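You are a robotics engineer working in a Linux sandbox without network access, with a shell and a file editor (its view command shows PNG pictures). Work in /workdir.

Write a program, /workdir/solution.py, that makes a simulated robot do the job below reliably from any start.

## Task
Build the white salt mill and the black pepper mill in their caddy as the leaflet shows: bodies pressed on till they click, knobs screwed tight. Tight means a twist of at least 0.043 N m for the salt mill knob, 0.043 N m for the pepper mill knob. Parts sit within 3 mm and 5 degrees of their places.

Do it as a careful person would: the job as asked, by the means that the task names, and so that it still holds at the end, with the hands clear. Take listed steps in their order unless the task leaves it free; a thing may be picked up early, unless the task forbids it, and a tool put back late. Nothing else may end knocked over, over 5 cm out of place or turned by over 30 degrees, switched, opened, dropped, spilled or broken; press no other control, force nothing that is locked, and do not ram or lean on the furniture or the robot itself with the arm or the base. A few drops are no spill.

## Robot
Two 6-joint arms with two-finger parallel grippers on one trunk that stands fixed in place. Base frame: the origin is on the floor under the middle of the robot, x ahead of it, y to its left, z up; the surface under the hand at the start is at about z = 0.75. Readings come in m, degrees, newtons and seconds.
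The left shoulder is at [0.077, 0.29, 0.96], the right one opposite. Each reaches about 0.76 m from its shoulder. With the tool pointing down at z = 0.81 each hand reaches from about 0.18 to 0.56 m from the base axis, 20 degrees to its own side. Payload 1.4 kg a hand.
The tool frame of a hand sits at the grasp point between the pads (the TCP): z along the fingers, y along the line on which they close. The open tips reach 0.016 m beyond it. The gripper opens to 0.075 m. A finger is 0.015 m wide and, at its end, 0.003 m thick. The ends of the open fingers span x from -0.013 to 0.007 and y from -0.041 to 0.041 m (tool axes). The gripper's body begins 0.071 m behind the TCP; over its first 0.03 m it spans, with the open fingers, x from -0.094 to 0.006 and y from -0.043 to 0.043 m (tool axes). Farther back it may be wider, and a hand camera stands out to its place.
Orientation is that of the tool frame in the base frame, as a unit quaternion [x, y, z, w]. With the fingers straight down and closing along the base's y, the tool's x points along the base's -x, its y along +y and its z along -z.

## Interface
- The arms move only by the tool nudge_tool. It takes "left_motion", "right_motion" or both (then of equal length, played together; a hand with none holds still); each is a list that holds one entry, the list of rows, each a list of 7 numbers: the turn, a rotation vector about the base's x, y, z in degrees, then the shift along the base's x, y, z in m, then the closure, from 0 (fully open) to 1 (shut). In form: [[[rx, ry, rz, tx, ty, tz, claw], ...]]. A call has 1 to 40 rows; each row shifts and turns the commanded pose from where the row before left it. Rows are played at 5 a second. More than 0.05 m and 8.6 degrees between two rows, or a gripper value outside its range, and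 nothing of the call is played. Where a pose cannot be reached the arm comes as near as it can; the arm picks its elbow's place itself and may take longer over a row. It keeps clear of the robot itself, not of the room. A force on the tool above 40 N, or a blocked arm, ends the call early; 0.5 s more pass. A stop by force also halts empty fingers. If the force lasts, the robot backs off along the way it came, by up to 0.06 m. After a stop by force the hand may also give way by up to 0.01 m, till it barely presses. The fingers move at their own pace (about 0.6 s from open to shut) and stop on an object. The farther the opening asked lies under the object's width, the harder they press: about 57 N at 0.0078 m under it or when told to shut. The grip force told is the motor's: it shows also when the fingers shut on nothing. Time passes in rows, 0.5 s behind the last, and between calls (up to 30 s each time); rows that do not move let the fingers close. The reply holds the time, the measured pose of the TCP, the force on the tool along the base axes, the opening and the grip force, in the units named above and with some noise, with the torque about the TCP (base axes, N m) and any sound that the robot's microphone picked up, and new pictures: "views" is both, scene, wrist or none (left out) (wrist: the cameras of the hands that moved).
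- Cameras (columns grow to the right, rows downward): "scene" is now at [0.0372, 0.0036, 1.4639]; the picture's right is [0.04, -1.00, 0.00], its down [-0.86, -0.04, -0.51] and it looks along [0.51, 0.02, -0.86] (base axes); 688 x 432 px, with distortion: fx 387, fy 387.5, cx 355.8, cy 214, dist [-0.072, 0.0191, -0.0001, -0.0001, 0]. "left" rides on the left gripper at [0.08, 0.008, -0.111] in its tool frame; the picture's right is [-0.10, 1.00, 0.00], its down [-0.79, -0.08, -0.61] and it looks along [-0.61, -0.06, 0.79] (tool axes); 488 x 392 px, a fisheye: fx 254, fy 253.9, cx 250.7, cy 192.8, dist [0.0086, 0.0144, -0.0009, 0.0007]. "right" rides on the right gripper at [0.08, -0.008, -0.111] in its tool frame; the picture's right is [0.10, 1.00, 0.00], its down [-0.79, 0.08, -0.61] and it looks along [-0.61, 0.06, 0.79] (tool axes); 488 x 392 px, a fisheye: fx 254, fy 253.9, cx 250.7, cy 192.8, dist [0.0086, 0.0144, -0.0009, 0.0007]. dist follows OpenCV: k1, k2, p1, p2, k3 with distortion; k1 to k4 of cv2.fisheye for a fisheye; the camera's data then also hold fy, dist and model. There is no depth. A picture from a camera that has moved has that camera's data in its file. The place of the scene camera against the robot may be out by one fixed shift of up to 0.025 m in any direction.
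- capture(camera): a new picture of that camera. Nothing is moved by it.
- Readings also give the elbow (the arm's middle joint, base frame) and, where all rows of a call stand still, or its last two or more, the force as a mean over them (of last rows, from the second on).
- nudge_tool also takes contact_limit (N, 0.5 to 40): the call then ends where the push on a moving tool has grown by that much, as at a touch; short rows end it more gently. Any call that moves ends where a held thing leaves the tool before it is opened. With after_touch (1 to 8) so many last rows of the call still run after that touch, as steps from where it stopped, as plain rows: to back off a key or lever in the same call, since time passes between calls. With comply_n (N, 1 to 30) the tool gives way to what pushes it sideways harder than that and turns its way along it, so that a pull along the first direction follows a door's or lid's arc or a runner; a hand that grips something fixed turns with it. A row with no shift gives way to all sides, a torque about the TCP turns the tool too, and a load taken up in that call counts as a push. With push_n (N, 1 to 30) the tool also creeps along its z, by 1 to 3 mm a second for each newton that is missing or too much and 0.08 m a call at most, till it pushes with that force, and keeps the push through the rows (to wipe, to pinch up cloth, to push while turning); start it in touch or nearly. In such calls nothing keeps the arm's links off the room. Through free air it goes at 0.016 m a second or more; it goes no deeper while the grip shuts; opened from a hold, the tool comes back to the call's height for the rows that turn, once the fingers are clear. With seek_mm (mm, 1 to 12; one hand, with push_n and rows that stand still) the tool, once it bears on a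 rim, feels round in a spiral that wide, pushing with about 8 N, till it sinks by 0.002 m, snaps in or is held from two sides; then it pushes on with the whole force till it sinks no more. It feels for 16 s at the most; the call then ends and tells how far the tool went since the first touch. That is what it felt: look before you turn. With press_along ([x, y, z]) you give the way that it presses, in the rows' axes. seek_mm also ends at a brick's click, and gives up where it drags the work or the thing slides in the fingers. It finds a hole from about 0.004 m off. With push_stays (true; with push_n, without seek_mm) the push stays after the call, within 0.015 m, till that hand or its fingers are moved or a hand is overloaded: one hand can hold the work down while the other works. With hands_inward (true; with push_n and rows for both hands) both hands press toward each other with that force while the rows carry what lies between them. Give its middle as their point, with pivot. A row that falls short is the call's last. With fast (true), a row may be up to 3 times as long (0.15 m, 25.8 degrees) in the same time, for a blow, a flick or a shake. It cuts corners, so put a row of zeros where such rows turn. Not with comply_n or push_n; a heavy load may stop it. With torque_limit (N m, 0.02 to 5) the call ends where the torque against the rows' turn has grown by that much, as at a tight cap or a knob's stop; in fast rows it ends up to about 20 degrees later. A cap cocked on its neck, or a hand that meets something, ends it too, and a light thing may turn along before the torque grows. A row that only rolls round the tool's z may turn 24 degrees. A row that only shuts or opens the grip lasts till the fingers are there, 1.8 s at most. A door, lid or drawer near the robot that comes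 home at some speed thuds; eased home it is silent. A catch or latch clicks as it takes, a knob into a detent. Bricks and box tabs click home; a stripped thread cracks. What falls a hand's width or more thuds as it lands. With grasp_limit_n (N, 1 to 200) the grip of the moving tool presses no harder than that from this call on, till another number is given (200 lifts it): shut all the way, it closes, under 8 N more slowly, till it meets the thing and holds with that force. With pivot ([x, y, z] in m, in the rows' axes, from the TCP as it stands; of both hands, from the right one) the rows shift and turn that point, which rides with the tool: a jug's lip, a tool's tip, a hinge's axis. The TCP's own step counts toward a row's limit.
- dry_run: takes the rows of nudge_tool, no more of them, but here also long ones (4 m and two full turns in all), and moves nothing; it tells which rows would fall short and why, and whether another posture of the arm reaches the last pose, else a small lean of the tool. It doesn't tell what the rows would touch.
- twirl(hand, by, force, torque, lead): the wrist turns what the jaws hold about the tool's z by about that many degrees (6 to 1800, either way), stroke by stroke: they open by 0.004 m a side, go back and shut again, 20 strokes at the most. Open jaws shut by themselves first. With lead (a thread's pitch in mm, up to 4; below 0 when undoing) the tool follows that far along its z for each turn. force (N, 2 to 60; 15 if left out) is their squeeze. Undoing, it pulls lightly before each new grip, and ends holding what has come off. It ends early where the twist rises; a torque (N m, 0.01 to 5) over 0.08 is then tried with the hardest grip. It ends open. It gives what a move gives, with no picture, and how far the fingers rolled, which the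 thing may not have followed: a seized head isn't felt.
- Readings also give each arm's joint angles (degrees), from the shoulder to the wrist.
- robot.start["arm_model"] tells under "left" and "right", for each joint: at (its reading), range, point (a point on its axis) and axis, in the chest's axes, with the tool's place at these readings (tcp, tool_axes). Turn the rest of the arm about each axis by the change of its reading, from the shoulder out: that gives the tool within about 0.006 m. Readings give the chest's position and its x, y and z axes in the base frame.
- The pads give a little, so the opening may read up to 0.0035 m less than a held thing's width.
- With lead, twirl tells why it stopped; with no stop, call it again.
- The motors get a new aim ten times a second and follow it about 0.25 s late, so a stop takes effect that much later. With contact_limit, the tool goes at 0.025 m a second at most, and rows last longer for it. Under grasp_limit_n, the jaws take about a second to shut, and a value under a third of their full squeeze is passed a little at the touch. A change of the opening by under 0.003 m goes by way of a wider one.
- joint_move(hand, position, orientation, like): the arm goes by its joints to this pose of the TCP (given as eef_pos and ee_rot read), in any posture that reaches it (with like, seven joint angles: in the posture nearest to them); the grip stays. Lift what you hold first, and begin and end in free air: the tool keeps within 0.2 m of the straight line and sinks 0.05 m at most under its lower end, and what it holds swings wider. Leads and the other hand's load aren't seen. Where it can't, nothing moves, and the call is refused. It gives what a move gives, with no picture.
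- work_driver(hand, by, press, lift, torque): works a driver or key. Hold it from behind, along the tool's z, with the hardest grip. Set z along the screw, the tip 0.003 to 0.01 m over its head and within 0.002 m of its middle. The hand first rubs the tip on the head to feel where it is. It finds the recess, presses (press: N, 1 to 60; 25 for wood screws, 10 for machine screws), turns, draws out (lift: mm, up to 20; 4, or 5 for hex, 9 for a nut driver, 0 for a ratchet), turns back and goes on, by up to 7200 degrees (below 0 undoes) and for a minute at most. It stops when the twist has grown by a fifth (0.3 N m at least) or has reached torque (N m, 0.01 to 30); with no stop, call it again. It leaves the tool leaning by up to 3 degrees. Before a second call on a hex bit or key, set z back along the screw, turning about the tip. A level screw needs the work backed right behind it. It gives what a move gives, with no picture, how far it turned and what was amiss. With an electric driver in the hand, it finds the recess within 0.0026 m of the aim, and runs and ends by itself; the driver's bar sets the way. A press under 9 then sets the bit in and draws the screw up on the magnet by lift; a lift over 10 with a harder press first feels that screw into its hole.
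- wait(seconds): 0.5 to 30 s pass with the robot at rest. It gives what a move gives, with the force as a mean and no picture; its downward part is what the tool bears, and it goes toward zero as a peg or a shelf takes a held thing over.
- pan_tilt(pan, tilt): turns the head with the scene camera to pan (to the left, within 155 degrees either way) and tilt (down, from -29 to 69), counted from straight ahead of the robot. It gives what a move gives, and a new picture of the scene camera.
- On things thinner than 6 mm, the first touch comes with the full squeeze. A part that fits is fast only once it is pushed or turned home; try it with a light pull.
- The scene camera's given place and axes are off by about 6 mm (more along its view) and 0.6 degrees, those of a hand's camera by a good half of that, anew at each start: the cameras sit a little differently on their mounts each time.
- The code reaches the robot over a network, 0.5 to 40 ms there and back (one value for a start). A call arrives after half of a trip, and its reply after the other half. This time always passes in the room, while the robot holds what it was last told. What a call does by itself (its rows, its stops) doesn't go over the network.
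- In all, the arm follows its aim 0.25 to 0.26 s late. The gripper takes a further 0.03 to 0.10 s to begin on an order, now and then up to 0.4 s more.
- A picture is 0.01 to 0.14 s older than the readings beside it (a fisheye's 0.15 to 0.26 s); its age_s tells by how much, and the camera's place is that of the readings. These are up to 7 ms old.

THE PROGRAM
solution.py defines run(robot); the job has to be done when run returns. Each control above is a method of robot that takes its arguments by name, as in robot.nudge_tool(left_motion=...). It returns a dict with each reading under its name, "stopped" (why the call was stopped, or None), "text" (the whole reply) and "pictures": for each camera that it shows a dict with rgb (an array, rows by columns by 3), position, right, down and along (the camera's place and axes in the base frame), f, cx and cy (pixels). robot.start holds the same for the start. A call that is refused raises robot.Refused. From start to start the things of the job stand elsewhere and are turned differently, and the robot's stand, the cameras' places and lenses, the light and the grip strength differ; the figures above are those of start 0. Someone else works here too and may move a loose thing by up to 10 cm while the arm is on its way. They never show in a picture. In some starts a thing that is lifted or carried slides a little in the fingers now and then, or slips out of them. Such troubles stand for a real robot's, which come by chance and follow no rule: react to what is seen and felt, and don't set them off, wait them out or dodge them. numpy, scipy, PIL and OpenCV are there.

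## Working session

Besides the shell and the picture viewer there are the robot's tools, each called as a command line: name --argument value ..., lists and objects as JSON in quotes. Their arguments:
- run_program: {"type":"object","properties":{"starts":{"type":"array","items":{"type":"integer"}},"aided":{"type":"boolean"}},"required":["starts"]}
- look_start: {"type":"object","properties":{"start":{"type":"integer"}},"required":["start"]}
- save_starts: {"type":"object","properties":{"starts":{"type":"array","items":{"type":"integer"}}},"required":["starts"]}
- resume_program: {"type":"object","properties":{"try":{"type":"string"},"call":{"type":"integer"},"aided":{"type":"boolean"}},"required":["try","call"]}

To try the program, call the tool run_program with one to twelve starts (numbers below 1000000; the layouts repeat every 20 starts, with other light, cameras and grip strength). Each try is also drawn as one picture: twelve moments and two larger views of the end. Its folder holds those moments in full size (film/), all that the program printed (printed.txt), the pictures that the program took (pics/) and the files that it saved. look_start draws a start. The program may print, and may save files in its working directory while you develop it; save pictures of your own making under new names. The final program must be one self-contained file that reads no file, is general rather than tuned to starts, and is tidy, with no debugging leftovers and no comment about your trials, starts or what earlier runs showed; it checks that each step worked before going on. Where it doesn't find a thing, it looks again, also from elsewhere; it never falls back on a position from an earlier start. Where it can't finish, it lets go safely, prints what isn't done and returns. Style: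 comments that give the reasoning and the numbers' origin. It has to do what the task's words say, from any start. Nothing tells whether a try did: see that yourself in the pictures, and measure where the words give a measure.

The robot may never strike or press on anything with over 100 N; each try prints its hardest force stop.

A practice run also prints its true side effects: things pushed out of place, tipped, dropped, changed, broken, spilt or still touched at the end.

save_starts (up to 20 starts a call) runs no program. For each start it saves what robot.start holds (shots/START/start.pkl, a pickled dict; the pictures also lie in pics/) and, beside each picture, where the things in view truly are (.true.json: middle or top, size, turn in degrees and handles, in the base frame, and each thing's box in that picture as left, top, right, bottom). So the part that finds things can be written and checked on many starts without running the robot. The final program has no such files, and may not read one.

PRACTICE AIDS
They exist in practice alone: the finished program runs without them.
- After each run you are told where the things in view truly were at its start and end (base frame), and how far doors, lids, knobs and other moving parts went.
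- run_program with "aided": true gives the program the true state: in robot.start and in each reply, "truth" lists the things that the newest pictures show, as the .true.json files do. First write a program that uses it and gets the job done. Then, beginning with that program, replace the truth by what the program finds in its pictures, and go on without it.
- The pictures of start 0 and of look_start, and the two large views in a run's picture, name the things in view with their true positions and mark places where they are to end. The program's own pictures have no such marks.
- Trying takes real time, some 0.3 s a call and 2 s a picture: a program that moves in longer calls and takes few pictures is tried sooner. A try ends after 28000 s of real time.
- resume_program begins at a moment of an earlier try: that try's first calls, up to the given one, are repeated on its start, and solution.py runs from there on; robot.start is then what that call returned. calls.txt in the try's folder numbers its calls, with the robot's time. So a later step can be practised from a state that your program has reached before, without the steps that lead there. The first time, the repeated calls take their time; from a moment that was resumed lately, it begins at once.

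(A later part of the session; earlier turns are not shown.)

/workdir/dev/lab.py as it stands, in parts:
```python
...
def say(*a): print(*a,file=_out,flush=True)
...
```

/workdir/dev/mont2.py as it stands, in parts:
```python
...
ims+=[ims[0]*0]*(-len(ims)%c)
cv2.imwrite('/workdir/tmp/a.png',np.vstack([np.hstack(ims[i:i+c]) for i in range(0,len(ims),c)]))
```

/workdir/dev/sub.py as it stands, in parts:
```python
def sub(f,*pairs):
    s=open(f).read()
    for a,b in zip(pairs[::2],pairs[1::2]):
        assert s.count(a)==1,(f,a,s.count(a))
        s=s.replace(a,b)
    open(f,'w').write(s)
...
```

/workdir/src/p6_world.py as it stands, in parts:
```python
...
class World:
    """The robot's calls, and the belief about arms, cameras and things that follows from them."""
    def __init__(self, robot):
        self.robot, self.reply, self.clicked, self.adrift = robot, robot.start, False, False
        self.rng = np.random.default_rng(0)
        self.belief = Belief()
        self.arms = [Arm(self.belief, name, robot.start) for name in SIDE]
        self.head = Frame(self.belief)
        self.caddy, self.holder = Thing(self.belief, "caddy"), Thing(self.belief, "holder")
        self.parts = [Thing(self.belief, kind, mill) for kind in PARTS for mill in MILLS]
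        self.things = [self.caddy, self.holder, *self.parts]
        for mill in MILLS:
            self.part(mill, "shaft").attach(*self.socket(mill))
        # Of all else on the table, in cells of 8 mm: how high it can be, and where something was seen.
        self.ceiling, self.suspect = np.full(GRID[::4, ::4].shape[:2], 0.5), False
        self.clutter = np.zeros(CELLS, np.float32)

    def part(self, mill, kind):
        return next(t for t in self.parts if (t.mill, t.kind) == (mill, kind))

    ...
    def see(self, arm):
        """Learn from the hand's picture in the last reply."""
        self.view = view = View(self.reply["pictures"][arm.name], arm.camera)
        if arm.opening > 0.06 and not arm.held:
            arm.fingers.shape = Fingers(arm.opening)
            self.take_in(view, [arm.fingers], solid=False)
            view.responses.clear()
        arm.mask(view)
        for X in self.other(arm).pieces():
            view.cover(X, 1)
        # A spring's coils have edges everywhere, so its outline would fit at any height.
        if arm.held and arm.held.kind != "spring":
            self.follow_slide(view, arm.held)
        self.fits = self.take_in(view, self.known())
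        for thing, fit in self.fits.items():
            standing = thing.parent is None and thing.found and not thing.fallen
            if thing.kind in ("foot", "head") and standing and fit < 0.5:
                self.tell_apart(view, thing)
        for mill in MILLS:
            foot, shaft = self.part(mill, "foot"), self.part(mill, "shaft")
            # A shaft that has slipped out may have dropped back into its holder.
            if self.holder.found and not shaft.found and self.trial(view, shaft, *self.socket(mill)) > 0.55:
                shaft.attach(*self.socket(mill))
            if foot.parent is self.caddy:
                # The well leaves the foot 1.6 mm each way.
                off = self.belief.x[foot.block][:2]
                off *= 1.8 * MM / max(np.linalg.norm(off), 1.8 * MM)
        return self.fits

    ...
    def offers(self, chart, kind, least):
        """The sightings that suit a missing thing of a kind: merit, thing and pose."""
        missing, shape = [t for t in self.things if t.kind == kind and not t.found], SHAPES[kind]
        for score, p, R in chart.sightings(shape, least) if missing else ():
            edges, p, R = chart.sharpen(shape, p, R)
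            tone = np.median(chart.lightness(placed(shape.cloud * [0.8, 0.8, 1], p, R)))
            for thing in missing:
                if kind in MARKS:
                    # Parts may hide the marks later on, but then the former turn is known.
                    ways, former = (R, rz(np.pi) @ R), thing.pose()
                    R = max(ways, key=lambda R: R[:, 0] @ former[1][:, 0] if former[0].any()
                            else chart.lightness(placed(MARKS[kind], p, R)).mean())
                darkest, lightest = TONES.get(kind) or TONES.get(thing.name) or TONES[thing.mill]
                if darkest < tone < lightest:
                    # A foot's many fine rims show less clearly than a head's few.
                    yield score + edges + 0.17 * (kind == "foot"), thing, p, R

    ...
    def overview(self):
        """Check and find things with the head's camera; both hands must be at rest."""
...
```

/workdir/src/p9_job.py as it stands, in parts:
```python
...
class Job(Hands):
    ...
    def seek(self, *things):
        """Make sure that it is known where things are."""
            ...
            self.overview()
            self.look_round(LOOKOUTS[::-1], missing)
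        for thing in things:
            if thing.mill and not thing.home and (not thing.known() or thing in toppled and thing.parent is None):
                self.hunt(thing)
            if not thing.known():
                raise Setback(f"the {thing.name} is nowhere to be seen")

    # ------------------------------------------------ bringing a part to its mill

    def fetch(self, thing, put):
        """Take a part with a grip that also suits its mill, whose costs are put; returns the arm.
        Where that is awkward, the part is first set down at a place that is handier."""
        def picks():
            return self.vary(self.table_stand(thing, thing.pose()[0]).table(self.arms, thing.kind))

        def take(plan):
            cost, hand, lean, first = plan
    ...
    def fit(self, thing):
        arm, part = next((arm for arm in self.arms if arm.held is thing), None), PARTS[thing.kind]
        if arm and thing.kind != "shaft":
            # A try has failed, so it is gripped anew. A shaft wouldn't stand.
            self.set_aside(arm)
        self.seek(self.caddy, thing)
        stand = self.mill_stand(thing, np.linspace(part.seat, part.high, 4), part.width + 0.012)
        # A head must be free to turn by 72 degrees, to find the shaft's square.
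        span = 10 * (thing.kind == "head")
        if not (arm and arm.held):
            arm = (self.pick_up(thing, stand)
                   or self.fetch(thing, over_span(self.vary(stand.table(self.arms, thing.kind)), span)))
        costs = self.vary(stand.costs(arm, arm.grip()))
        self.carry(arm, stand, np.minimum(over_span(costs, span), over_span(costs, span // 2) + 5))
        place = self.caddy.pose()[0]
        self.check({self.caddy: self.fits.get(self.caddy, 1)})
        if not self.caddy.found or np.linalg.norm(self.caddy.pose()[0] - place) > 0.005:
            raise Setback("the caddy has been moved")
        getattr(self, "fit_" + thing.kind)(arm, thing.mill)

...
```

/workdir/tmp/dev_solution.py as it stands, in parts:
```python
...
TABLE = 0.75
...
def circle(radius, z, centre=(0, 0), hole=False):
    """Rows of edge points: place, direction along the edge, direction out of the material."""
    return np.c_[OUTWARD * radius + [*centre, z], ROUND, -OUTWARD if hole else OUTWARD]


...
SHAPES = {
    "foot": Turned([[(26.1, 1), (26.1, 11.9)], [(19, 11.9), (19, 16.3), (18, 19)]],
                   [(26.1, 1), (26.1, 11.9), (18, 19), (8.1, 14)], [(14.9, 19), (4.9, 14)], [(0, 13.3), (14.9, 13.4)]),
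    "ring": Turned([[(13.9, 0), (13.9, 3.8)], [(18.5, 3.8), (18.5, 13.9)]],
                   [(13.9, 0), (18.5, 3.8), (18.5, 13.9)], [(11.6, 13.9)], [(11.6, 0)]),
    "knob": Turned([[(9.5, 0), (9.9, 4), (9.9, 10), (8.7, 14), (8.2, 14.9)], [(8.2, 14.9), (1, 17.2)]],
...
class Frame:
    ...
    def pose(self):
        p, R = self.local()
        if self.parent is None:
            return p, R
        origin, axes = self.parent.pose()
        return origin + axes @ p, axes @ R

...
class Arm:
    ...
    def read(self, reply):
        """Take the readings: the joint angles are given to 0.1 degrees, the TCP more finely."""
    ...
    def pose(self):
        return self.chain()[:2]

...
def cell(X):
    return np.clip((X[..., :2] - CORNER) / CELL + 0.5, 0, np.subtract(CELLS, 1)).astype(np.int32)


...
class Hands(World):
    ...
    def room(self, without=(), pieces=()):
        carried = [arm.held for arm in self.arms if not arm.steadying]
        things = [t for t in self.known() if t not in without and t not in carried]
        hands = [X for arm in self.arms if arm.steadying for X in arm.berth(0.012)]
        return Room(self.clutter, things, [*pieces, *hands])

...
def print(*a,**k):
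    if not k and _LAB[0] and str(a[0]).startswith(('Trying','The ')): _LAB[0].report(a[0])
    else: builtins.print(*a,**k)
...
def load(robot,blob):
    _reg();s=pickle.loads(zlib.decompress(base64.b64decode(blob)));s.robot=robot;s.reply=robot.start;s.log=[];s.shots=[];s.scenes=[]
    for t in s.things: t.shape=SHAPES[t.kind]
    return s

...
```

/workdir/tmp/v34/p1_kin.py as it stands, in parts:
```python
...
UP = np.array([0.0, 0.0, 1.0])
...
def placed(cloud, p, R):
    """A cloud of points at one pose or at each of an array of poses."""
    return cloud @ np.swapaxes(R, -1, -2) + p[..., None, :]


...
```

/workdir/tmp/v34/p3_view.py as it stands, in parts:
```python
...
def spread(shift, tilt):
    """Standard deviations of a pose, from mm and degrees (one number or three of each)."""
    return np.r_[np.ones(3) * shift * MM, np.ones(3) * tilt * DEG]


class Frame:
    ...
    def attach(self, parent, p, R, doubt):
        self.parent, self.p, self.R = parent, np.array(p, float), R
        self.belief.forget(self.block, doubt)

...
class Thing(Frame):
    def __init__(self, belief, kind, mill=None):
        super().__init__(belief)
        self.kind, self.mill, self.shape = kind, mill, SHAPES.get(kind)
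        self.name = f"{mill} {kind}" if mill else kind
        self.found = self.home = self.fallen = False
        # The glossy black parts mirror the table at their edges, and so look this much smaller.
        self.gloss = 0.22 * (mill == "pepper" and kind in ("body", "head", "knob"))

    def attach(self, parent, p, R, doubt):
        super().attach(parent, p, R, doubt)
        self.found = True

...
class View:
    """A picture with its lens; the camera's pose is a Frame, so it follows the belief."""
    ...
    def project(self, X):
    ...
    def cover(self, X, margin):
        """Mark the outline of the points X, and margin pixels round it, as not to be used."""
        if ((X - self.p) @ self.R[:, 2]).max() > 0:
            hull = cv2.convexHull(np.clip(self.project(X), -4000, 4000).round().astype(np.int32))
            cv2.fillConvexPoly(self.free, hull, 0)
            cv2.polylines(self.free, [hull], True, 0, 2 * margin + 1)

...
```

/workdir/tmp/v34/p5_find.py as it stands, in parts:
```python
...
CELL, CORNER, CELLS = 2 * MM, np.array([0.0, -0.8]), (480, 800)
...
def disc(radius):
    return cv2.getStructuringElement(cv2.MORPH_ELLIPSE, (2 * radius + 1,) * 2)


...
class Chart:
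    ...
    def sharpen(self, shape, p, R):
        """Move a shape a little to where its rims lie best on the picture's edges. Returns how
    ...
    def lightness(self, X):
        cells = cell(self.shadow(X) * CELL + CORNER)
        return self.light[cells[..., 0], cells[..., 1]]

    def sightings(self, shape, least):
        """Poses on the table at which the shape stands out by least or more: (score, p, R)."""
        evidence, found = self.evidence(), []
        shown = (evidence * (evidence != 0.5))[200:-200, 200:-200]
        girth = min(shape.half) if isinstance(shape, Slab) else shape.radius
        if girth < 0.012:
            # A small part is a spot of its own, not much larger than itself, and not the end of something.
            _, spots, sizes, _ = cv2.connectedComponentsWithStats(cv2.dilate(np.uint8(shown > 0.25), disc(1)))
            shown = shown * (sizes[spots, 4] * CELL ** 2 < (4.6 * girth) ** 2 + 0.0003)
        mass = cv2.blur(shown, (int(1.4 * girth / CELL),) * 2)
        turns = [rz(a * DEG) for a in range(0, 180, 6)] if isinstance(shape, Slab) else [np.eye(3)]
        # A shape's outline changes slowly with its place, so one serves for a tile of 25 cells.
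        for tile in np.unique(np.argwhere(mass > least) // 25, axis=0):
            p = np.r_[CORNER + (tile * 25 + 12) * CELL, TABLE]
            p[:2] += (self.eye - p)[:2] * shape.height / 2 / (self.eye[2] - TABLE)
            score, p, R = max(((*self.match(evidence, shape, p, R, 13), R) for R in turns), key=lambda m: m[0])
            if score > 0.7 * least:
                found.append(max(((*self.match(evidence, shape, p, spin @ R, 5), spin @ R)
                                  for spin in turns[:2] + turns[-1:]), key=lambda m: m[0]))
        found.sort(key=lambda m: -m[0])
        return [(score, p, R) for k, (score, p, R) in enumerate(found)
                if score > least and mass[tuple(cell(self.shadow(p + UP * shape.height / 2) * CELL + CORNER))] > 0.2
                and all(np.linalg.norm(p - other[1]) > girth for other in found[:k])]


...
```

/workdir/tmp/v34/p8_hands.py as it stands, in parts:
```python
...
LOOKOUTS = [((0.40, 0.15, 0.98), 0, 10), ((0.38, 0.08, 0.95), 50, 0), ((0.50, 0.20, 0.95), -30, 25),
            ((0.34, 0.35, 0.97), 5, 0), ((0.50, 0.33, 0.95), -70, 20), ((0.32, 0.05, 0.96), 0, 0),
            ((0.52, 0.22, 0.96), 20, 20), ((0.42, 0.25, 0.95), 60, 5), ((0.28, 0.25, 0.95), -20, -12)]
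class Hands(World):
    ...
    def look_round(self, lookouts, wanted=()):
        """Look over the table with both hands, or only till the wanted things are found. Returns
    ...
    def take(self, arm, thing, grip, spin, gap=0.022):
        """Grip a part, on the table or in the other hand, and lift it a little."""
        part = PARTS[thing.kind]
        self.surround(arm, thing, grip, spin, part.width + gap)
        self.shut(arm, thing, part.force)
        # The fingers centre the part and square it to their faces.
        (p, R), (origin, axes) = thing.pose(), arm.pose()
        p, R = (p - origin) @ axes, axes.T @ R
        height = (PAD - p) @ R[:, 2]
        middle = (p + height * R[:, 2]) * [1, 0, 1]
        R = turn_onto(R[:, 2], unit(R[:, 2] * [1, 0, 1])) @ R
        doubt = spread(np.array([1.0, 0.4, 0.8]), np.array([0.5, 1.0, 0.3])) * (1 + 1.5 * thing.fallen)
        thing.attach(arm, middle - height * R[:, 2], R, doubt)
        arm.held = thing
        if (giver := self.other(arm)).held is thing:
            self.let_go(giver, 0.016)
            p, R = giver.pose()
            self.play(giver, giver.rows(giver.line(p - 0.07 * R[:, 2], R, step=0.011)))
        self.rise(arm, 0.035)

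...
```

```bash
cd /workdir; ls runs/035_start173; grep -n "found\|missing \['" runs/035_start173/log.txt | cut -c1-200 | head -50; tail -60 runs/035_start173/log.txt | cut -c1-200
```

```text
calls.txt
film
film.png
log.pkl
log.txt
pics
printed.txt
scenes.pkl
shots.pkl
solution.py
state_113.pkl
state_134.pkl
state_27.pkl
state_43.pkl
state_57.pkl
state_76.pkl
state_93.pkl
4:  found caddy [525.1 157.  750. ]
5:  found holder [626.5  30.8 750. ]
6:  found pepper body [ 596.6 -173.8  750. ]
7:  found salt body [337.3 128.6 750. ]
8:  found salt foot [425.  383.9 750. ]
9:  found pepper head [510.8   6.8 750. ]
10:  found pepper foot [654.9 177.6 750. ]
11:  found salt head [653.5 293.9 750. ]
12:  found salt ring [331.3 254.5 750. ]
13:  found pepper ring [ 521.4 -155.5  750. ]
14:  found pepper knob [409.7 -69.2 750. ]
15:  found salt knob [419.5  44.5 750. ]
16:  found salt spring [585.2 277.  750. ]
17:  found pepper spring [ 639.6 -666.8  750. ]
 look 123 l [-0.  -1.   0.9] [-0.2  0.   0. ] lag0.3 w12.5 cpu0.2  | salt spring err [-8.9  6.7 -0.9] tilt 1/0.6 inhand [ 1.4 -7.9 17.2] rel [ -2.   -2.  156.8]
enter(left) [123 t267]
 look 124 l [-0.2 -0.2 -0.6] [ 0.1  0.1 -0. ] lag0.4 w12.5 cpu0.2  | salt spring err [-9.4  7.3 -0.1] tilt 1/0.2 inhand [ 1.5 -8.4 18.2] rel [  0.   -2.  144.8]
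  steer 4 [ 0.7  0.6 -0.7] [-0.4 -0.1 -0.3]
nod(left) [128 t273]
 look 129 l [ 0.1 -0.8  0.2] [-0.1 -0.  -0. ] lag-0.1 w12.5 cpu0.1  | salt spring err [-9.   7.1 -0.6] tilt 2/1.6 inhand [ 1.6 -8.1 17.5] rel [ -1.   -3.  130.8]
 look 130 l [-0.1 -0.6 -0.1] [-0.   0.1  0. ] lag-0.0 w12.5 cpu0.2  | salt spring err [-9.   6.5 -1.1] tilt 1/0.5 inhand [ 1.3 -8.  16.9] rel [  1.   -1.  112.8]
 look 131 l [-0.1 -0.3  0.3] [-0.  0. -0.] lag0.2 w12.5 cpu0.2  | salt spring err [-8.9  7.1 -0.9] tilt 1/0.1 inhand [ 1.6 -7.9 17.4] rel [ 0.  -2.  71.8]
 look 132 l [ 0.4 -0.5  0.2] [-0.1 -0.   0.1] lag0.1 w12.5 cpu0.2  | salt spring err [-9.   7.  -0.6] tilt 1/0.3 inhand [ 1.4 -8.  17.6] rel [ 1.  -2.  34.8]
leave(left) [132 t281]
let_go(left) [132 t281]
   MOVED salt spring 132 133 [545. 185. 803.] [545. 186. 797.] tilt 1 0
 look 134 l [-0.2 -0.8 -0.4] [-0.   0.1 -0. ] lag0.2 w24.2 cpu0.2 ssp:89 | salt spring err [-11.2   5.6  -0. ] tilt 0/0.0 rel [ 1.  -1.  28.8]
 done fit cpu 3
MARK fit 134 286.2
fit(pepper spring) [134 t286]
seek(caddy pepper spring) [134 t286]
fetch(pepper spring) [134 t286]
SETBACK 134 Trying to fit the pepper spring: no grip brings the pepper spring to its mill.
withdraw() [134 t286]
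let_go(left) [134 t286]
rest(left) [135 t291]
overview() [136 t295]
  audit ['caddy', 'holder', 'pepper spring', 'salt body', 'pepper body', 'salt head', 'pepper head', 'salt knob', 'pepper knob'] missing []
fit(pepper spring) [137 t296]
seek(caddy pepper spring) [137 t296]
fetch(pepper spring) [137 t296]
SETBACK 137 Trying to fit the pepper spring: no grip brings the pepper spring to its mill.
withdraw() [137 t296]
overview() [137 t296]
  audit ['caddy', 'holder', 'pepper spring', 'salt body', 'pepper body', 'salt head', 'pepper head', 'salt knob', 'pepper knob'] missing []
fit(pepper spring) [138 t300]
seek(caddy pepper spring) [138 t300]
fetch(pepper spring) [138 t300]
SETBACK 138 Trying to fit the pepper spring: no grip brings the pepper spring to its mill.
withdraw() [138 t300]
overview() [138 t300]
  audit ['caddy', 'holder', 'pepper spring', 'salt body', 'pepper body', 'salt head', 'pepper head', 'salt knob', 'pepper knob'] missing []
fit(pepper spring) [139 t303]
seek(caddy pepper spring) [139 t303]
fetch(pepper spring) [139 t303]
SETBACK 139 Trying to fit the pepper spring: no grip brings the pepper spring to its mill.
withdraw() [139 t303]
overview() [139 t303]
  audit ['caddy', 'holder', 'pepper spring', 'salt body', 'pepper body', 'salt head', 'pepper head', 'salt knob', 'pepper knob'] missing []
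fit(pepper spring) [140 t307]
seek(caddy pepper spring) [140 t307]
fetch(pepper spring) [140 t307]
SETBACK 140 Trying to fit the pepper spring: no grip brings the pepper spring to its mill.
withdraw() [140 t307]
overview() [140 t307]
  audit ['caddy', 'holder', 'pepper spring', 'salt body', 'pepper body', 'salt head', 'pepper head', 'salt knob', 'pepper knob'] missing []
fit(pepper spring) [141 t311]
seek(caddy pepper spring) [141 t311]
fetch(pepper spring) [141 t311]
SETBACK 141 Trying to fit the pepper spring: no grip brings the pepper spring to its mill.
withdraw() [141 t311]
rest(left) [141 t311]
rest(right) [141 t311]
END 141 311.2
```

```bash
cd /workdir; sed -n '/def fit_body/,/def fit_head/p' src/p9_job.py; cat > dev/state.py <<'E'
# exec this: load_state(path), room_image(s,thing)
import sys,pickle,os
os.system('cat /workdir/src/p[0-9]*.py /workdir/dev/lab.py > /workdir/tmp/dev_solution.py')
src=open('/workdir/tmp/dev_solution.py').read();os.makedirs('/tmp/mock',exist_ok=True);os.chdir('/tmp/mock');exec(compile(src,'/workdir/tmp/dev_solution.py','exec'))
class U(pickle.Unpickler):
    def find_class(s,m,n):
        return globals()[n] if n in globals() and isinstance(globals()[n],type) and not m.startswith('numpy') else super().find_class(m,n)
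def load_state(f):
    s=U(open(f,'rb')).load()
    for t in s.things: t.shape=SHAPES[t.kind]
    return s
def room_image(s,h):
    im=np.uint8(np.sqrt(np.clip((s.room([h]).levels[...,0]-TABLE)/.2,0,1))*255);im=cv2.cvtColor(im,cv2.COLOR_GRAY2BGR);c=cell(h.pose()[0]);cv2.circle(im,(int(c[1]),int(c[0])),4,(0,0,255),1)
    return cv2.resize(im[::-1,::-1],None,fx=1.6,fy=1.6,interpolation=cv2.INTER_NEAREST)
E
```

```text
    def fit_body(self, arm, mill):
        self.aim(arm, lambda: self.tip(mill, TIP + 0.01), 1.5)
        self.lower(arm, self.axis(mill, 0.085))
        self.clicked = False
        try:
            self.enter(arm, self.axis, 0.03, 0.0265, radii=(5, 7.5, 10), tilt=4 * DEG)
            self.lower(arm, self.axis(mill, 0.012), touch=True)
            for force in (4, 9, 15):
                if not self.clicked:
                    self.press(arm, force)
        finally:
            # A body that has clicked would lift its foot, so it is let go even after a stop.
            if not self.clicked:
                self.play(arm, arm.ease() + arm.still(2))
            if self.clicked and arm.held:
                self.leave(arm, 0.2, 0.065)
        if not self.clicked:
            raise Setback(f"the {mill} body didn't click")

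    def fit_head(self, arm, mill):
```

```bash
cd /workdir; export OMP_NUM_THREADS=1; sed -n 17,45p runs/035_start173/log.txt | cut -c1-180; cat > /tmp/g.py <<'E'
exec(open('/workdir/dev/state.py').read())
s=load_state('/workdir/runs/035_start173/state_134.pkl')
sc=pickle.load(open('/workdir/runs/035_start173/scenes.pkl','rb'))[0]
v=View(sc['reply']['pictures']['scene'],s.head)
for P in sc['pieces']:
    for X in P: v.cover(X,15)
im=cv2.resize(v.rgb[...,::-1],None,fx=2,fy=2,interpolation=cv2.INTER_CUBIC)
m=cv2.resize(v.free,None,fx=2,fy=2,interpolation=cv2.INTER_NEAREST);im[cv2.morphologyEx(m,cv2.MORPH_GRADIENT,np.ones((2,2)))>0]=(255,0,255)
for p,c in((s.part('pepper','spring').pose()[0],(0,0,255)),(np.array([.516,-.33,.755]),(0,255,0))):
    u=v.project(p)[0]*2;cv2.circle(im,(int(u[0]),int(u[1])),18,c,2)
cv2.imwrite('/workdir/tmp/a.png',im)
sh=pickle.load(open('/workdir/runs/035_start173/shots.pkl','rb'))
for x in sh[:9]: print(x['call'],x['hand'],{k.replace('salt ','s').replace('pepper ','p')[:4]:int(v*100) for k,v in x['sup'].items()})
E
python3 /tmp/g.py
```

```text
  found pepper spring [ 639.6 -666.8  750. ]
  audit [] missing []
rest(right) [3 t6]
 look 4 l [-7.   8.9  0.7] [ 1.1  2.  -0.1] lag0.3 w75.3 cpu0.3  
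  audit [] missing []
rest(right) [4 t13]
  SWAP pepper foot
 look 5 l [ 0.9 -2.4 -1.2] [ 0.1 -0.4  0.2] lag0.2 w75.3 cpu0.3  
  audit [] missing []
rest(right) [5 t16]
 look 6 l [-2.2  1.2 -1.1] [ 0.1 -0.2 -0.4] lag0.5 w75.3 cpu0.2  
  audit [] missing []
rest(right) [6 t20]
 look 7 l [-0.7 -0.7 -0.2] [-0.4 -0.1 -0.1] lag0.4 w75.3 cpu0.2  
  audit [] missing []
rest(left) [7 t24]
 look 9 r [-8.3  6.1  1.6] [-0.5 -3.  -4.7] lag0.2 w75.2 cpu0.3  
  audit [] missing []
rest(left) [9 t30]
 look 10 r [-0.   0.6 -2.6] [-0.6 -0.4 -0.3] lag0.1 w75.2 cpu0.2  
  audit [] missing []
rest(left) [10 t32]
 look 11 r [-0.6  0.4 -1.5] [-0.2  0.1 -0. ] lag0.1 w75.2 cpu0.2  
  audit [] missing []
rest(left) [11 t36]
 look 12 r [-0.3 -0.4 -0.1] [-0.1  0.1  0. ] lag0.4 w75.2 cpu0.2  
  audit [] missing []
fit(salt foot) [12 t40]
seek(caddy salt foot) [12 t40]
4 left {'cadd': 90, 'hold': 81, 'sfoo': 76, 'ssha': 76, 'psha': 86, 'prin': 60, 'sspr': 79, 'sbod': 87, 'shea': 81, 'phea': 59, 'skno': 89, 'pkno': 88}
5 left {'cadd': 86, 'hold': 84, 'sfoo': 71, 'pfoo': 49, 'ssha': 89, 'srin': 82, 'prin': 89, 'sbod': 62, 'pbod': 75, 'phea': 60, 'skno': 84, 'pkno': 92}
6 left {'cadd': 84, 'hold': 89, 'pfoo': 72, 'ssha': 83, 'psha': 86, 'prin': 67, 'sspr': 71, 'sbod': 81, 'pbod': 96, 'shea': 87, 'phea': 88, 'skno': 90, 'pkno': 87}
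7 left {'cadd': 84, 'hold': 89, 'sfoo': 76, 'pfoo': 80, 'ssha': 74, 'psha': 87, 'srin': 76, 'prin': 77, 'sbod': 80, 'pbod': 96, 'shea': 68, 'skno': 93, 'pkno': 93}
9 right {'cadd': 84, 'hold': 91, 'sfoo': 70, 'pfoo': 67, 'ssha': 78, 'psha': 85, 'srin': 85, 'prin': 93, 'sspr': 75, 'sbod': 80, 'pbod': 91, 'skno': 91, 'pkno': 92}
10 right {'cadd': 88, 'hold': 93, 'pfoo': 83, 'srin': 93, 'prin': 91, 'sspr': 71, 'pspr': 59, 'sbod': 77, 'pbod': 85, 'shea': 75, 'phea': 90, 'skno': 74, 'pkno': 90}
11 right {'cadd': 83, 'hold': 89, 'sfoo': 70, 'pfoo': 69, 'ssha': 85, 'psha': 81, 'prin': 92, 'sspr': 48, 'sbod': 82, 'pbod': 79, 'skno': 87, 'pkno': 84}
12 right {'cadd': 90, 'hold': 89, 'pfoo': 69, 'ssha': 87, 'psha': 80, 'prin': 92, 'pbod': 94, 'phea': 60, 'skno': 80, 'pkno': 88}
14 left {'cadd': 65, 'hold': 84, 'sfoo': 77, 'ssha': 82, 'srin': 82, 'phea': 73}
```

View /workdir/tmp/a.png

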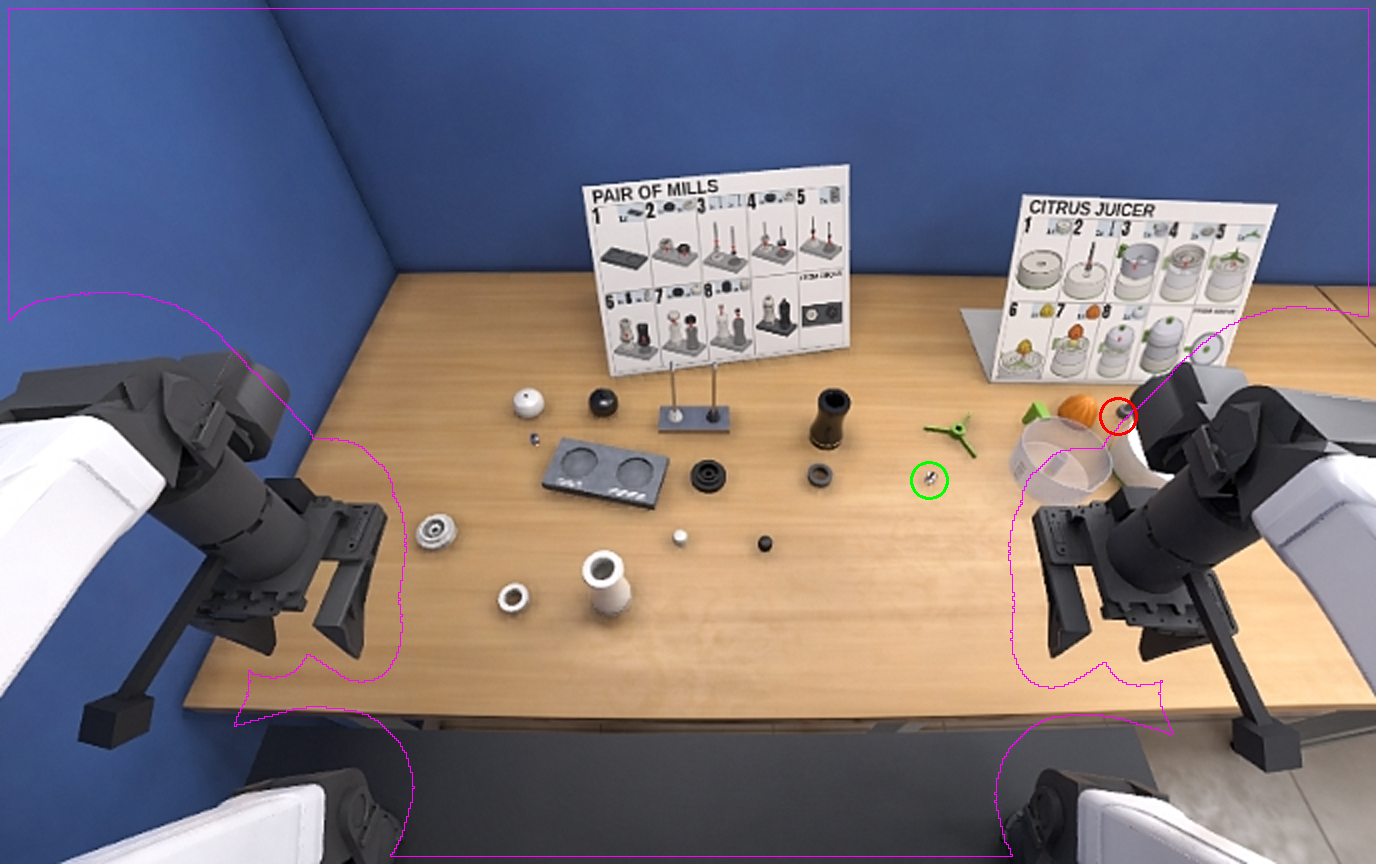

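```bash
cd /workdir; export OMP_NUM_THREADS=1; cat > /tmp/g.py <<'E'
exec(open('/workdir/dev/state.py').read())
class R: pass
L=pickle.load(open('/workdir/runs/035_start173/log.pkl','rb'))
sc=pickle.load(open('/workdir/runs/035_start173/scenes.pkl','rb'))[0]
R.start=L[0];R.Refused=Exception;R.pan_tilt=lambda **k:sc['reply']
s=Job0(R)
o=World.offers
def offers(self,chart,kind,least):
    if kind=='spring':
        print('--')
        for score,p,A in chart.sightings(SHAPES[kind],.3):
            e,p,A=chart.sharpen(SHAPES[kind],p,A);print(p*1000,'score %.2f edges %.2f tone %.2f'%(score,e,np.median(chart.lightness(placed(SHAPES[kind].cloud*[.8,.8,1],p,A)))))
    return o(self,chart,kind,least)
World.offers=offers
s.overview()
E
python3 /tmp/g.py; ls dev; ls shots | wc -l; ls -d runs/*/ | wc -l
```

```text
--
[585.2 277.  750. ] score 0.77 edges 0.69 tone -0.23
[ 516.  -319.6  750. ] score 0.59 edges 0.46 tone -0.17
[ 639.6 -666.8  750. ] score 0.57 edges 0.56 tone -0.50
[931.5 215.7 750. ] score 0.51 edges 0.31 tone 0.69
[ 929.5 -252.3  750. ] score 0.35 edges 0.16 tone 0.59
--
[ 516.  -319.6  750. ] score 0.59 edges 0.46 tone -0.17
[ 639.6 -666.8  750. ] score 0.57 edges 0.56 tone -0.50
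[931.5 215.7 750. ] score 0.51 edges 0.31 tone 0.69
[ 929.5 -252.3  750. ] score 0.35 edges 0.16 tone 0.59
--
[ 516.  -319.6  750. ] score 0.59 edges 0.46 tone -0.17
[931.5 215.7 750. ] score 0.51 edges 0.31 tone 0.69
[ 929.5 -252.3  750. ] score 0.35 edges 0.16 tone 0.59
aimfit.py
aims.py
b143.py
ba.py
ba2.py
ba_models.py
base0.py
blob.sh
body1.py
clicks.py
det.py
det0.py
drops.py
dry.py
dry2.py
edge.py
ent.py
exp1.py
exp10.py
exp11.py
exp12.py
exp13.py
exp14.py
exp15.py
exp16.py
exp17.py
exp18.py
exp19.py
exp2.py
exp20.py
exp21.py
exp22.py
exp3.py
exp4.py
exp5.py
exp6.py
exp7.py
exp8.py
exp9.py
expbase.py
fall_new.py
fallen0.py
fallen1.py
fallen2.py
fallen3.py
fallen4.py
feat.py
gripz.py
heads.py
jobs.py
lab.py
leaves.py
lib.py
mock.py
mock2.py
mont2.py
relerr.py
replay.py
replay3.py
seg.sh
selfgap.py
slide2.py
slide3.py
slides.py
slides2.py
state.py
sub.py
track.py
tries.py
twin.py
vis0.py
vw.py
20
133
```

```bash
cd /workdir; cat > /tmp/ed.py <<'E'
exec(open('/workdir/dev/sub.py').read())
S='/workdir/src/'
sub(S+'p5_find.py',
'''            # A small part is a spot of its own, not much larger than itself, and not the end of something.
            _, spots, sizes, _ = cv2.connectedComponentsWithStats(cv2.dilate(np.uint8(shown > 0.25), disc(1)))
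            shown = shown * (sizes[spots, 4] * CELL ** 2 < (4.6 * girth) ** 2 + 0.0003)
''','''            # A small part is a spot of its own, not much larger than itself. A spot at the edge of
            # what is seen may be the end of something large.
            _, spots, sizes, _ = cv2.connectedComponentsWithStats(cv2.dilate(np.uint8(shown > 0.25), disc(1)))
            small = sizes[:, 4] * CELL ** 2 < (4.6 * girth) ** 2 + 0.0003
            small[spots[~self.seen]] = False
            shown = shown * small[spots]
''')
sub(S+'p3_view.py',
'''        self.found = self.home = self.fallen = False
''','''        self.found = self.handled = self.home = self.fallen = False
''')
sub(S+'p6_world.py',
'''        self.clutter = np.zeros(CELLS, np.float32)

''','''        self.clutter = np.zeros(CELLS, np.float32)
        self.doubted = []  # places whose sightings are passed over for now

''',
'''                if darkest < tone < lightest:
''','''                if darkest < tone < lightest and all(np.linalg.norm(p - place) > 0.03 for place in self.doubted):
''')
sub(S+'p8_hands.py',
'''        arm.held = thing
        if (giver''','''        arm.held, thing.handled = thing, True
        if (giver''')
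sub(S+'p9_job.py',
'''    # ------------------------------------------------ bringing a part to its mill
''','''    def think_again(self, thing):
        """What can't be gripped may be something else that looks like the part. Look for another
        such thing, and keep to the first only if there is none."""
        p, R = thing.pose()
        thing.found, self.doubted = False, [p]
        try:
            self.overview()
            self.look_round(LOOKOUTS[:4], [thing])
        finally:
            self.doubted = []
        if not thing.found:
            thing.attach(None, p, R, spread(np.array([4, 4, 0]), 0))

    # ------------------------------------------------ bringing a part to its mill
''',
'''        self.seek(self.caddy, thing)
''','''        self.seek(self.caddy, thing)
        if self.whim >= 1 and thing.parent is None and not thing.handled:
            self.think_again(thing)
''')
E
python3 /tmp/ed.py; cat > dev/exp23.py <<'E'

class Exp(Lab):
  """up to the bodies; a false spring is planted; the bodies are pressed hard at once"""
  def left_to_do(s): return [x for x in super().left_to_do() if 'head' not in x[0] and 'knob' not in x[0]]
  def prepare(s):
    super().prepare();t=s.part('pepper','spring');say('spring was',t.pose()[0]*1000);t.attach(None,[.6396,-.6668,TABLE],np.eye(3),spread(np.array([3,3,0]),0))
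  def lower(s,arm,p,touch=False):
    if arm.held.kind=='body' and touch: p=p+UP*.004
    return super().lower(arm,p,touch)
  def press(s,arm,force):
    say('force',force);return super().press(arm,15 if arm.held.kind=='body' else force)
  def think_again(s,t):
    say('think_again',t.name,s.calls);super().think_again(t);say(' now',t.pose()[0]*1000)
E
./build.sh dev/lab.py dev/exp23.py; export OMP_NUM_THREADS=1; python3 /tmp/g.py | head -5
```

```text
--
[585.2 277.  750. ] score 0.77 edges 0.69 tone -0.23
[ 516.  -319.6  750. ] score 0.59 edges 0.46 tone -0.17
[ 639.6 -666.8  750. ] score 0.57 edges 0.56 tone -0.50
[931.5 215.7 750. ] score 0.51 edges 0.31 tone 0.69
```

run_program --starts '[173]' --aided true

```text
start 173: the program ran to its end; ended at 465 s after 214 calls; force stops 0; side effects: none; picture: runs/036_start173/film.png
truly, at the start (base frame, m): mill caddy middle [0.532, 0.145, 0.759], turned -102.0 degrees; salt mill foot middle [0.432, 0.372, 0.759], turned 4.0 degrees; salt grinder shaft middle [0.635, 0.048, 0.819], turned -90.0 degrees; salt grinder ring middle [0.338, 0.244, 0.757], turned 49.0 degrees; mill spring middle [0.593, 0.263, 0.758], turned 106.0 degrees; salt mill head middle [0.659, 0.284, 0.767], turned -3.0 degrees; pepper mill foot middle [0.528, -0.005, 0.759], turned 70.0 degrees; pepper grinder shaft middle [0.635, -0.012, 0.819], turned -90.0 degrees; pepper grinder ring middle [0.529, -0.169, 0.757], turned 36.0 degrees; mill spring middle [0.525, -0.335, 0.758], turned 147.0 degrees; pepper mill head middle [0.66, 0.164, 0.767], turned 120.0 degrees; salt mill body middle [0.345, 0.12, 0.794], turned -121.0 degrees; salt mill knob middle [0.427, 0.034, 0.758], turned 88.0 degrees; pepper mill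 body middle [0.607, -0.188, 0.794], turned -51.0 degrees; pepper mill knob middle [0.419, -0.082, 0.758], turned -71.0 degrees; shaft holder middle [0.635, 0.018, 0.756], turned -90.0 degrees
truly, at the end (base frame, m): mill caddy middle [0.532, 0.145, 0.759], turned -102.0 degrees; salt mill foot middle [0.544, 0.187, 0.77], turned -26.0 degrees; salt grinder shaft middle [0.544, 0.187, 0.832], turned -105.0 degrees; mill spring middle [0.526, 0.102, 0.797], turned -143.0 degrees; salt mill head middle [0.659, 0.284, 0.767], turned -3.0 degrees; pepper mill foot middle [0.526, 0.102, 0.77], turned 83.0 degrees; pepper grinder shaft middle [0.526, 0.102, 0.832], turned -54.0 degrees; pepper grinder ring middle [0.526, 0.101, 0.783], turned 56.0 degrees; pepper mill head middle [0.66, 0.164, 0.767], turned 120.0 degrees; salt mill body middle [0.544, 0.187, 0.817], turned -106.0 degrees; salt mill knob middle [0.427, 0.034, 0.758], turned 88.0 degrees; pepper mill body middle [0.526, 0.102, 0.817], turned -8.0 degrees; pepper mill knob middle [0.419, -0.082, 0.758], turned -71.0 degrees
SETBACK 148 Trying to fit the pepper spring: no grip brings the pepper spring to its mill.
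SETBACK 209 Trying to fit the pepper body: stopped in row 6 (right hand): the arm was blocked; the commanded pose is now the measured one.
Both mills are built, and their knobs are tight.
```

```bash
cd /workdir && ls && ls runs | tail -20 && wc -l src/*.py && for f in src/*.py; do diff -q $f tmp/v34/$(basename $f); done; grep -n "think_again\|spring was\| now" runs/036_start173/log.txt | head -20
```

```text
build.sh
cam.py
dev
kin.py
mkblob.py
mont.py
pics
runs
shots
show.py
solution.py
src
start0
tmp
zoom.py
031_start127
031_start148
032_start128
033_start133
033_start141
033_start150
034_start172
034_start173
034_start174
034_start175
034_start176
034_start177
034_start178
034_start179
034_start180
034_start181
034_start182
034_start183
035_start173
036_start173
   145 src/p1_kin.py
   182 src/p2_shapes.py
   317 src/p3_view.py
   217 src/p4_arm.py
   224 src/p5_find.py
   266 src/p6_world.py
   188 src/p7_plan.py
   297 src/p8_hands.py
   478 src/p9_job.py
  2314 total
Files src/p3_view.py and tmp/v34/p3_view.py differ
Files src/p5_find.py and tmp/v34/p5_find.py differ
Files src/p6_world.py and tmp/v34/p6_world.py differ
Files src/p8_hands.py and tmp/v34/p8_hands.py differ
Files src/p9_job.py and tmp/v34/p9_job.py differ
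43:spring was [593.8 268.  750. ]
532:   >> 207 stopped in row 6 (right hand): the arm was blocked; the commanded pose is now the measured one ['heard: snap', 'stops so far: 1', 'stopped in row 6 (right hand): the arm was blocked; the commanded pose is now the measured one']
538:SETBACK 209 Trying to fit the pepper body: stopped in row 6 (right hand): the arm was blocked; the commanded pose is now the measured one.
```

```bash
cd /workdir && ls tmp/v34; for f in src/*.py; do diff -u tmp/v34/$(basename $f) $f; done
```

```text
p1_kin.py
p2_shapes.py
p3_view.py
p4_arm.py
p5_find.py
p6_world.py
p7_plan.py
p8_hands.py
p9_job.py
solution.py
--- tmp/v34/p3_view.py	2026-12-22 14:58:05.978772131 +0000
+++ src/p3_view.py	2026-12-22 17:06:48.935808457 +0000
@@ -75,7 +75,7 @@
         super().__init__(belief)
         self.kind, self.mill, self.shape = kind, mill, SHAPES.get(kind)
         self.name = f"{mill} {kind}" if mill else kind
-        self.found = self.home = self.fallen = False
+        self.found = self.handled = self.home = self.fallen = False
         # The glossy black parts mirror the table at their edges, and so look this much smaller.
         self.gloss = 0.22 * (mill == "pepper" and kind in ("body", "head", "knob"))
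 
--- tmp/v34/p5_find.py	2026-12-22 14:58:05.978943631 +0000
+++ src/p5_find.py	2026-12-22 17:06:48.935595717 +0000
@@ -112,9 +112,12 @@
         shown = (evidence * (evidence != 0.5))[200:-200, 200:-200]
         girth = min(shape.half) if isinstance(shape, Slab) else shape.radius
         if girth < 0.012:
-            # A small part is a spot of its own, not much larger than itself, and not the end of something.
+            # A small part is a spot of its own, not much larger than itself. A spot at the edge of
+            # what is seen may be the end of something large.
             _, spots, sizes, _ = cv2.connectedComponentsWithStats(cv2.dilate(np.uint8(shown > 0.25), disc(1)))
-            shown = shown * (sizes[spots, 4] * CELL ** 2 < (4.6 * girth) ** 2 + 0.0003)
+            small = sizes[:, 4] * CELL ** 2 < (4.6 * girth) ** 2 + 0.0003
+            small[spots[~self.seen]] = False
+            shown = shown * small[spots]
         mass = cv2.blur(shown, (int(1.4 * girth / CELL),) * 2)
         turns = [rz(a * DEG) for a in range(0, 180, 6)] if isinstance(shape, Slab) else [np.eye(3)]
         # A shape's outline changes slowly with its place, so one serves for a tile of 25 cells.
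--- tmp/v34/p6_world.py	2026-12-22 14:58:05.979032512 +0000
+++ src/p6_world.py	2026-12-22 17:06:48.935953747 +0000
@@ -25,7 +25,7 @@
     """The robot's calls, and the belief about arms, cameras and things that follows from them."""
 
     def __init__(self, robot):
-        self.robot, self.reply, self.heard, self.adrift = robot, robot.start, "", False
+        self.robot, self.reply, self.clicked, self.adrift = robot, robot.start, False, False
         self.rng = np.random.default_rng(0)
         self.belief = Belief()
         self.arms = [Arm(self.belief, name, robot.start) for name in SIDE]
@@ -38,6 +38,7 @@
         # Of all else on the table, in cells of 8 mm: how high it can be, and where something was seen.
         self.ceiling, self.suspect = np.full(GRID[::4, ::4].shape[:2], 0.5), False
         self.clutter = np.zeros(CELLS, np.float32)
+        self.doubted = []  # places whose sightings are passed over for now
 
     def part(self, mill, kind):
         return next(t for t in self.parts if (t.mill, t.kind) == (mill, kind))
@@ -61,7 +62,8 @@
             self.lose_aim(refusal)
         for arm in self.arms:
             arm.read(self.reply)
-        self.heard += " ".join(line for line in self.reply["text"].split("\n") if line.startswith("heard"))
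+        sounds = " ".join(line for line in self.reply["text"].split("\n") if line.startswith("heard"))
+        self.clicked |= "snap" in sounds or "click" in sounds
         return self.reply
 
     def lose_aim(self, why):
@@ -218,7 +220,7 @@
                     R = max(ways, key=lambda R: R[:, 0] @ former[1][:, 0] if former[0].any()
                             else chart.lightness(placed(MARKS[kind], p, R)).mean())
                 darkest, lightest = TONES.get(kind) or TONES.get(thing.name) or TONES[thing.mill]
-                if darkest < tone < lightest:
+                if darkest < tone < lightest and all(np.linalg.norm(p - place) > 0.03 for place in self.doubted):
                     # A foot's many fine rims show less clearly than a head's few.
                     yield score + edges + 0.17 * (kind == "foot"), thing, p, R
 
--- tmp/v34/p8_hands.py	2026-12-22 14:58:05.979149482 +0000
+++ src/p8_hands.py	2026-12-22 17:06:48.936067717 +0000
@@ -181,7 +181,7 @@
         R = turn_onto(R[:, 2], unit(R[:, 2] * [1, 0, 1])) @ R
         doubt = spread(np.array([1.0, 0.4, 0.8]), np.array([0.5, 1.0, 0.3])) * (1 + 1.5 * thing.fallen)
         thing.attach(arm, middle - height * R[:, 2], R, doubt)
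-        arm.held = thing
+        arm.held, thing.handled = thing, True
         if (giver := self.other(arm)).held is thing:
             self.let_go(giver, 0.016)
             p, R = giver.pose()
--- tmp/v34/p9_job.py	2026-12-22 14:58:05.979217322 +0000
+++ src/p9_job.py	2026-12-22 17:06:48.936997088 +0000
@@ -52,6 +52,19 @@
             if not thing.known():
                 raise Setback(f"the {thing.name} is nowhere to be seen")
 
+    def think_again(self, thing):
+        """What can't be gripped may be something else that looks like the part. Look for another
+        such thing, and keep to the first only if there is none."""
+        p, R = thing.pose()
+        thing.found, self.doubted = False, [p]
+        try:
+            self.overview()
+            self.look_round(LOOKOUTS[:4], [thing])
+        finally:
+            self.doubted = []
+        if not thing.found:
+            thing.attach(None, p, R, spread(np.array([4, 4, 0]), 0))
+
     # ------------------------------------------------ bringing a part to its mill
 
     def fetch(self, thing, put):
@@ -134,6 +147,8 @@
             # A try has failed, so it is gripped anew. A shaft wouldn't stand.
             self.set_aside(arm)
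         self.seek(self.caddy, thing)
+        if self.whim >= 1 and thing.parent is None and not thing.handled:
+            self.think_again(thing)
         stand = self.mill_stand(thing, np.linspace(part.seat, part.high, 4), part.width + 0.012)
         # A head must be free to turn by 72 degrees, to find the shaft's square.
         span = 10 * (thing.kind == "head")
@@ -250,14 +265,21 @@
     def fit_body(self, arm, mill):
         self.aim(arm, lambda: self.tip(mill, TIP + 0.01), 1.5)
         self.lower(arm, self.axis(mill, 0.085))
-        self.heard = ""
-        self.enter(arm, self.axis, 0.03, 0.0265, radii=(5, 7.5, 10), tilt=4 * DEG)
-        self.lower(arm, self.axis(mill, 0.012), touch=True)
-        for force in (4, 9, 15, 0):
-            if "snap" in self.heard or "click" in self.heard:
-                return self.leave(arm, 0.2, 0.065)
-            self.press(arm, force)
-        raise Setback(f"the {mill} body didn't click")
+        self.clicked = False
+        try:
+            self.enter(arm, self.axis, 0.03, 0.0265, radii=(5, 7.5, 10), tilt=4 * DEG)
+            self.lower(arm, self.axis(mill, 0.012), touch=True)
+            for force in (4, 9, 15):
+                if not self.clicked:
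+                    self.press(arm, force)
+        finally:
+            # A body that has clicked would lift its foot, so it is let go even after a stop.
+            if not self.clicked:
+                self.play(arm, arm.ease() + arm.still(2))
+            if self.clicked and arm.held:
+                self.leave(arm, 0.2, 0.065)
+        if not self.clicked:
+            raise Setback(f"the {mill} body didn't click")
 
     def fit_head(self, arm, mill):
         head, first = arm.held, self.heading
```

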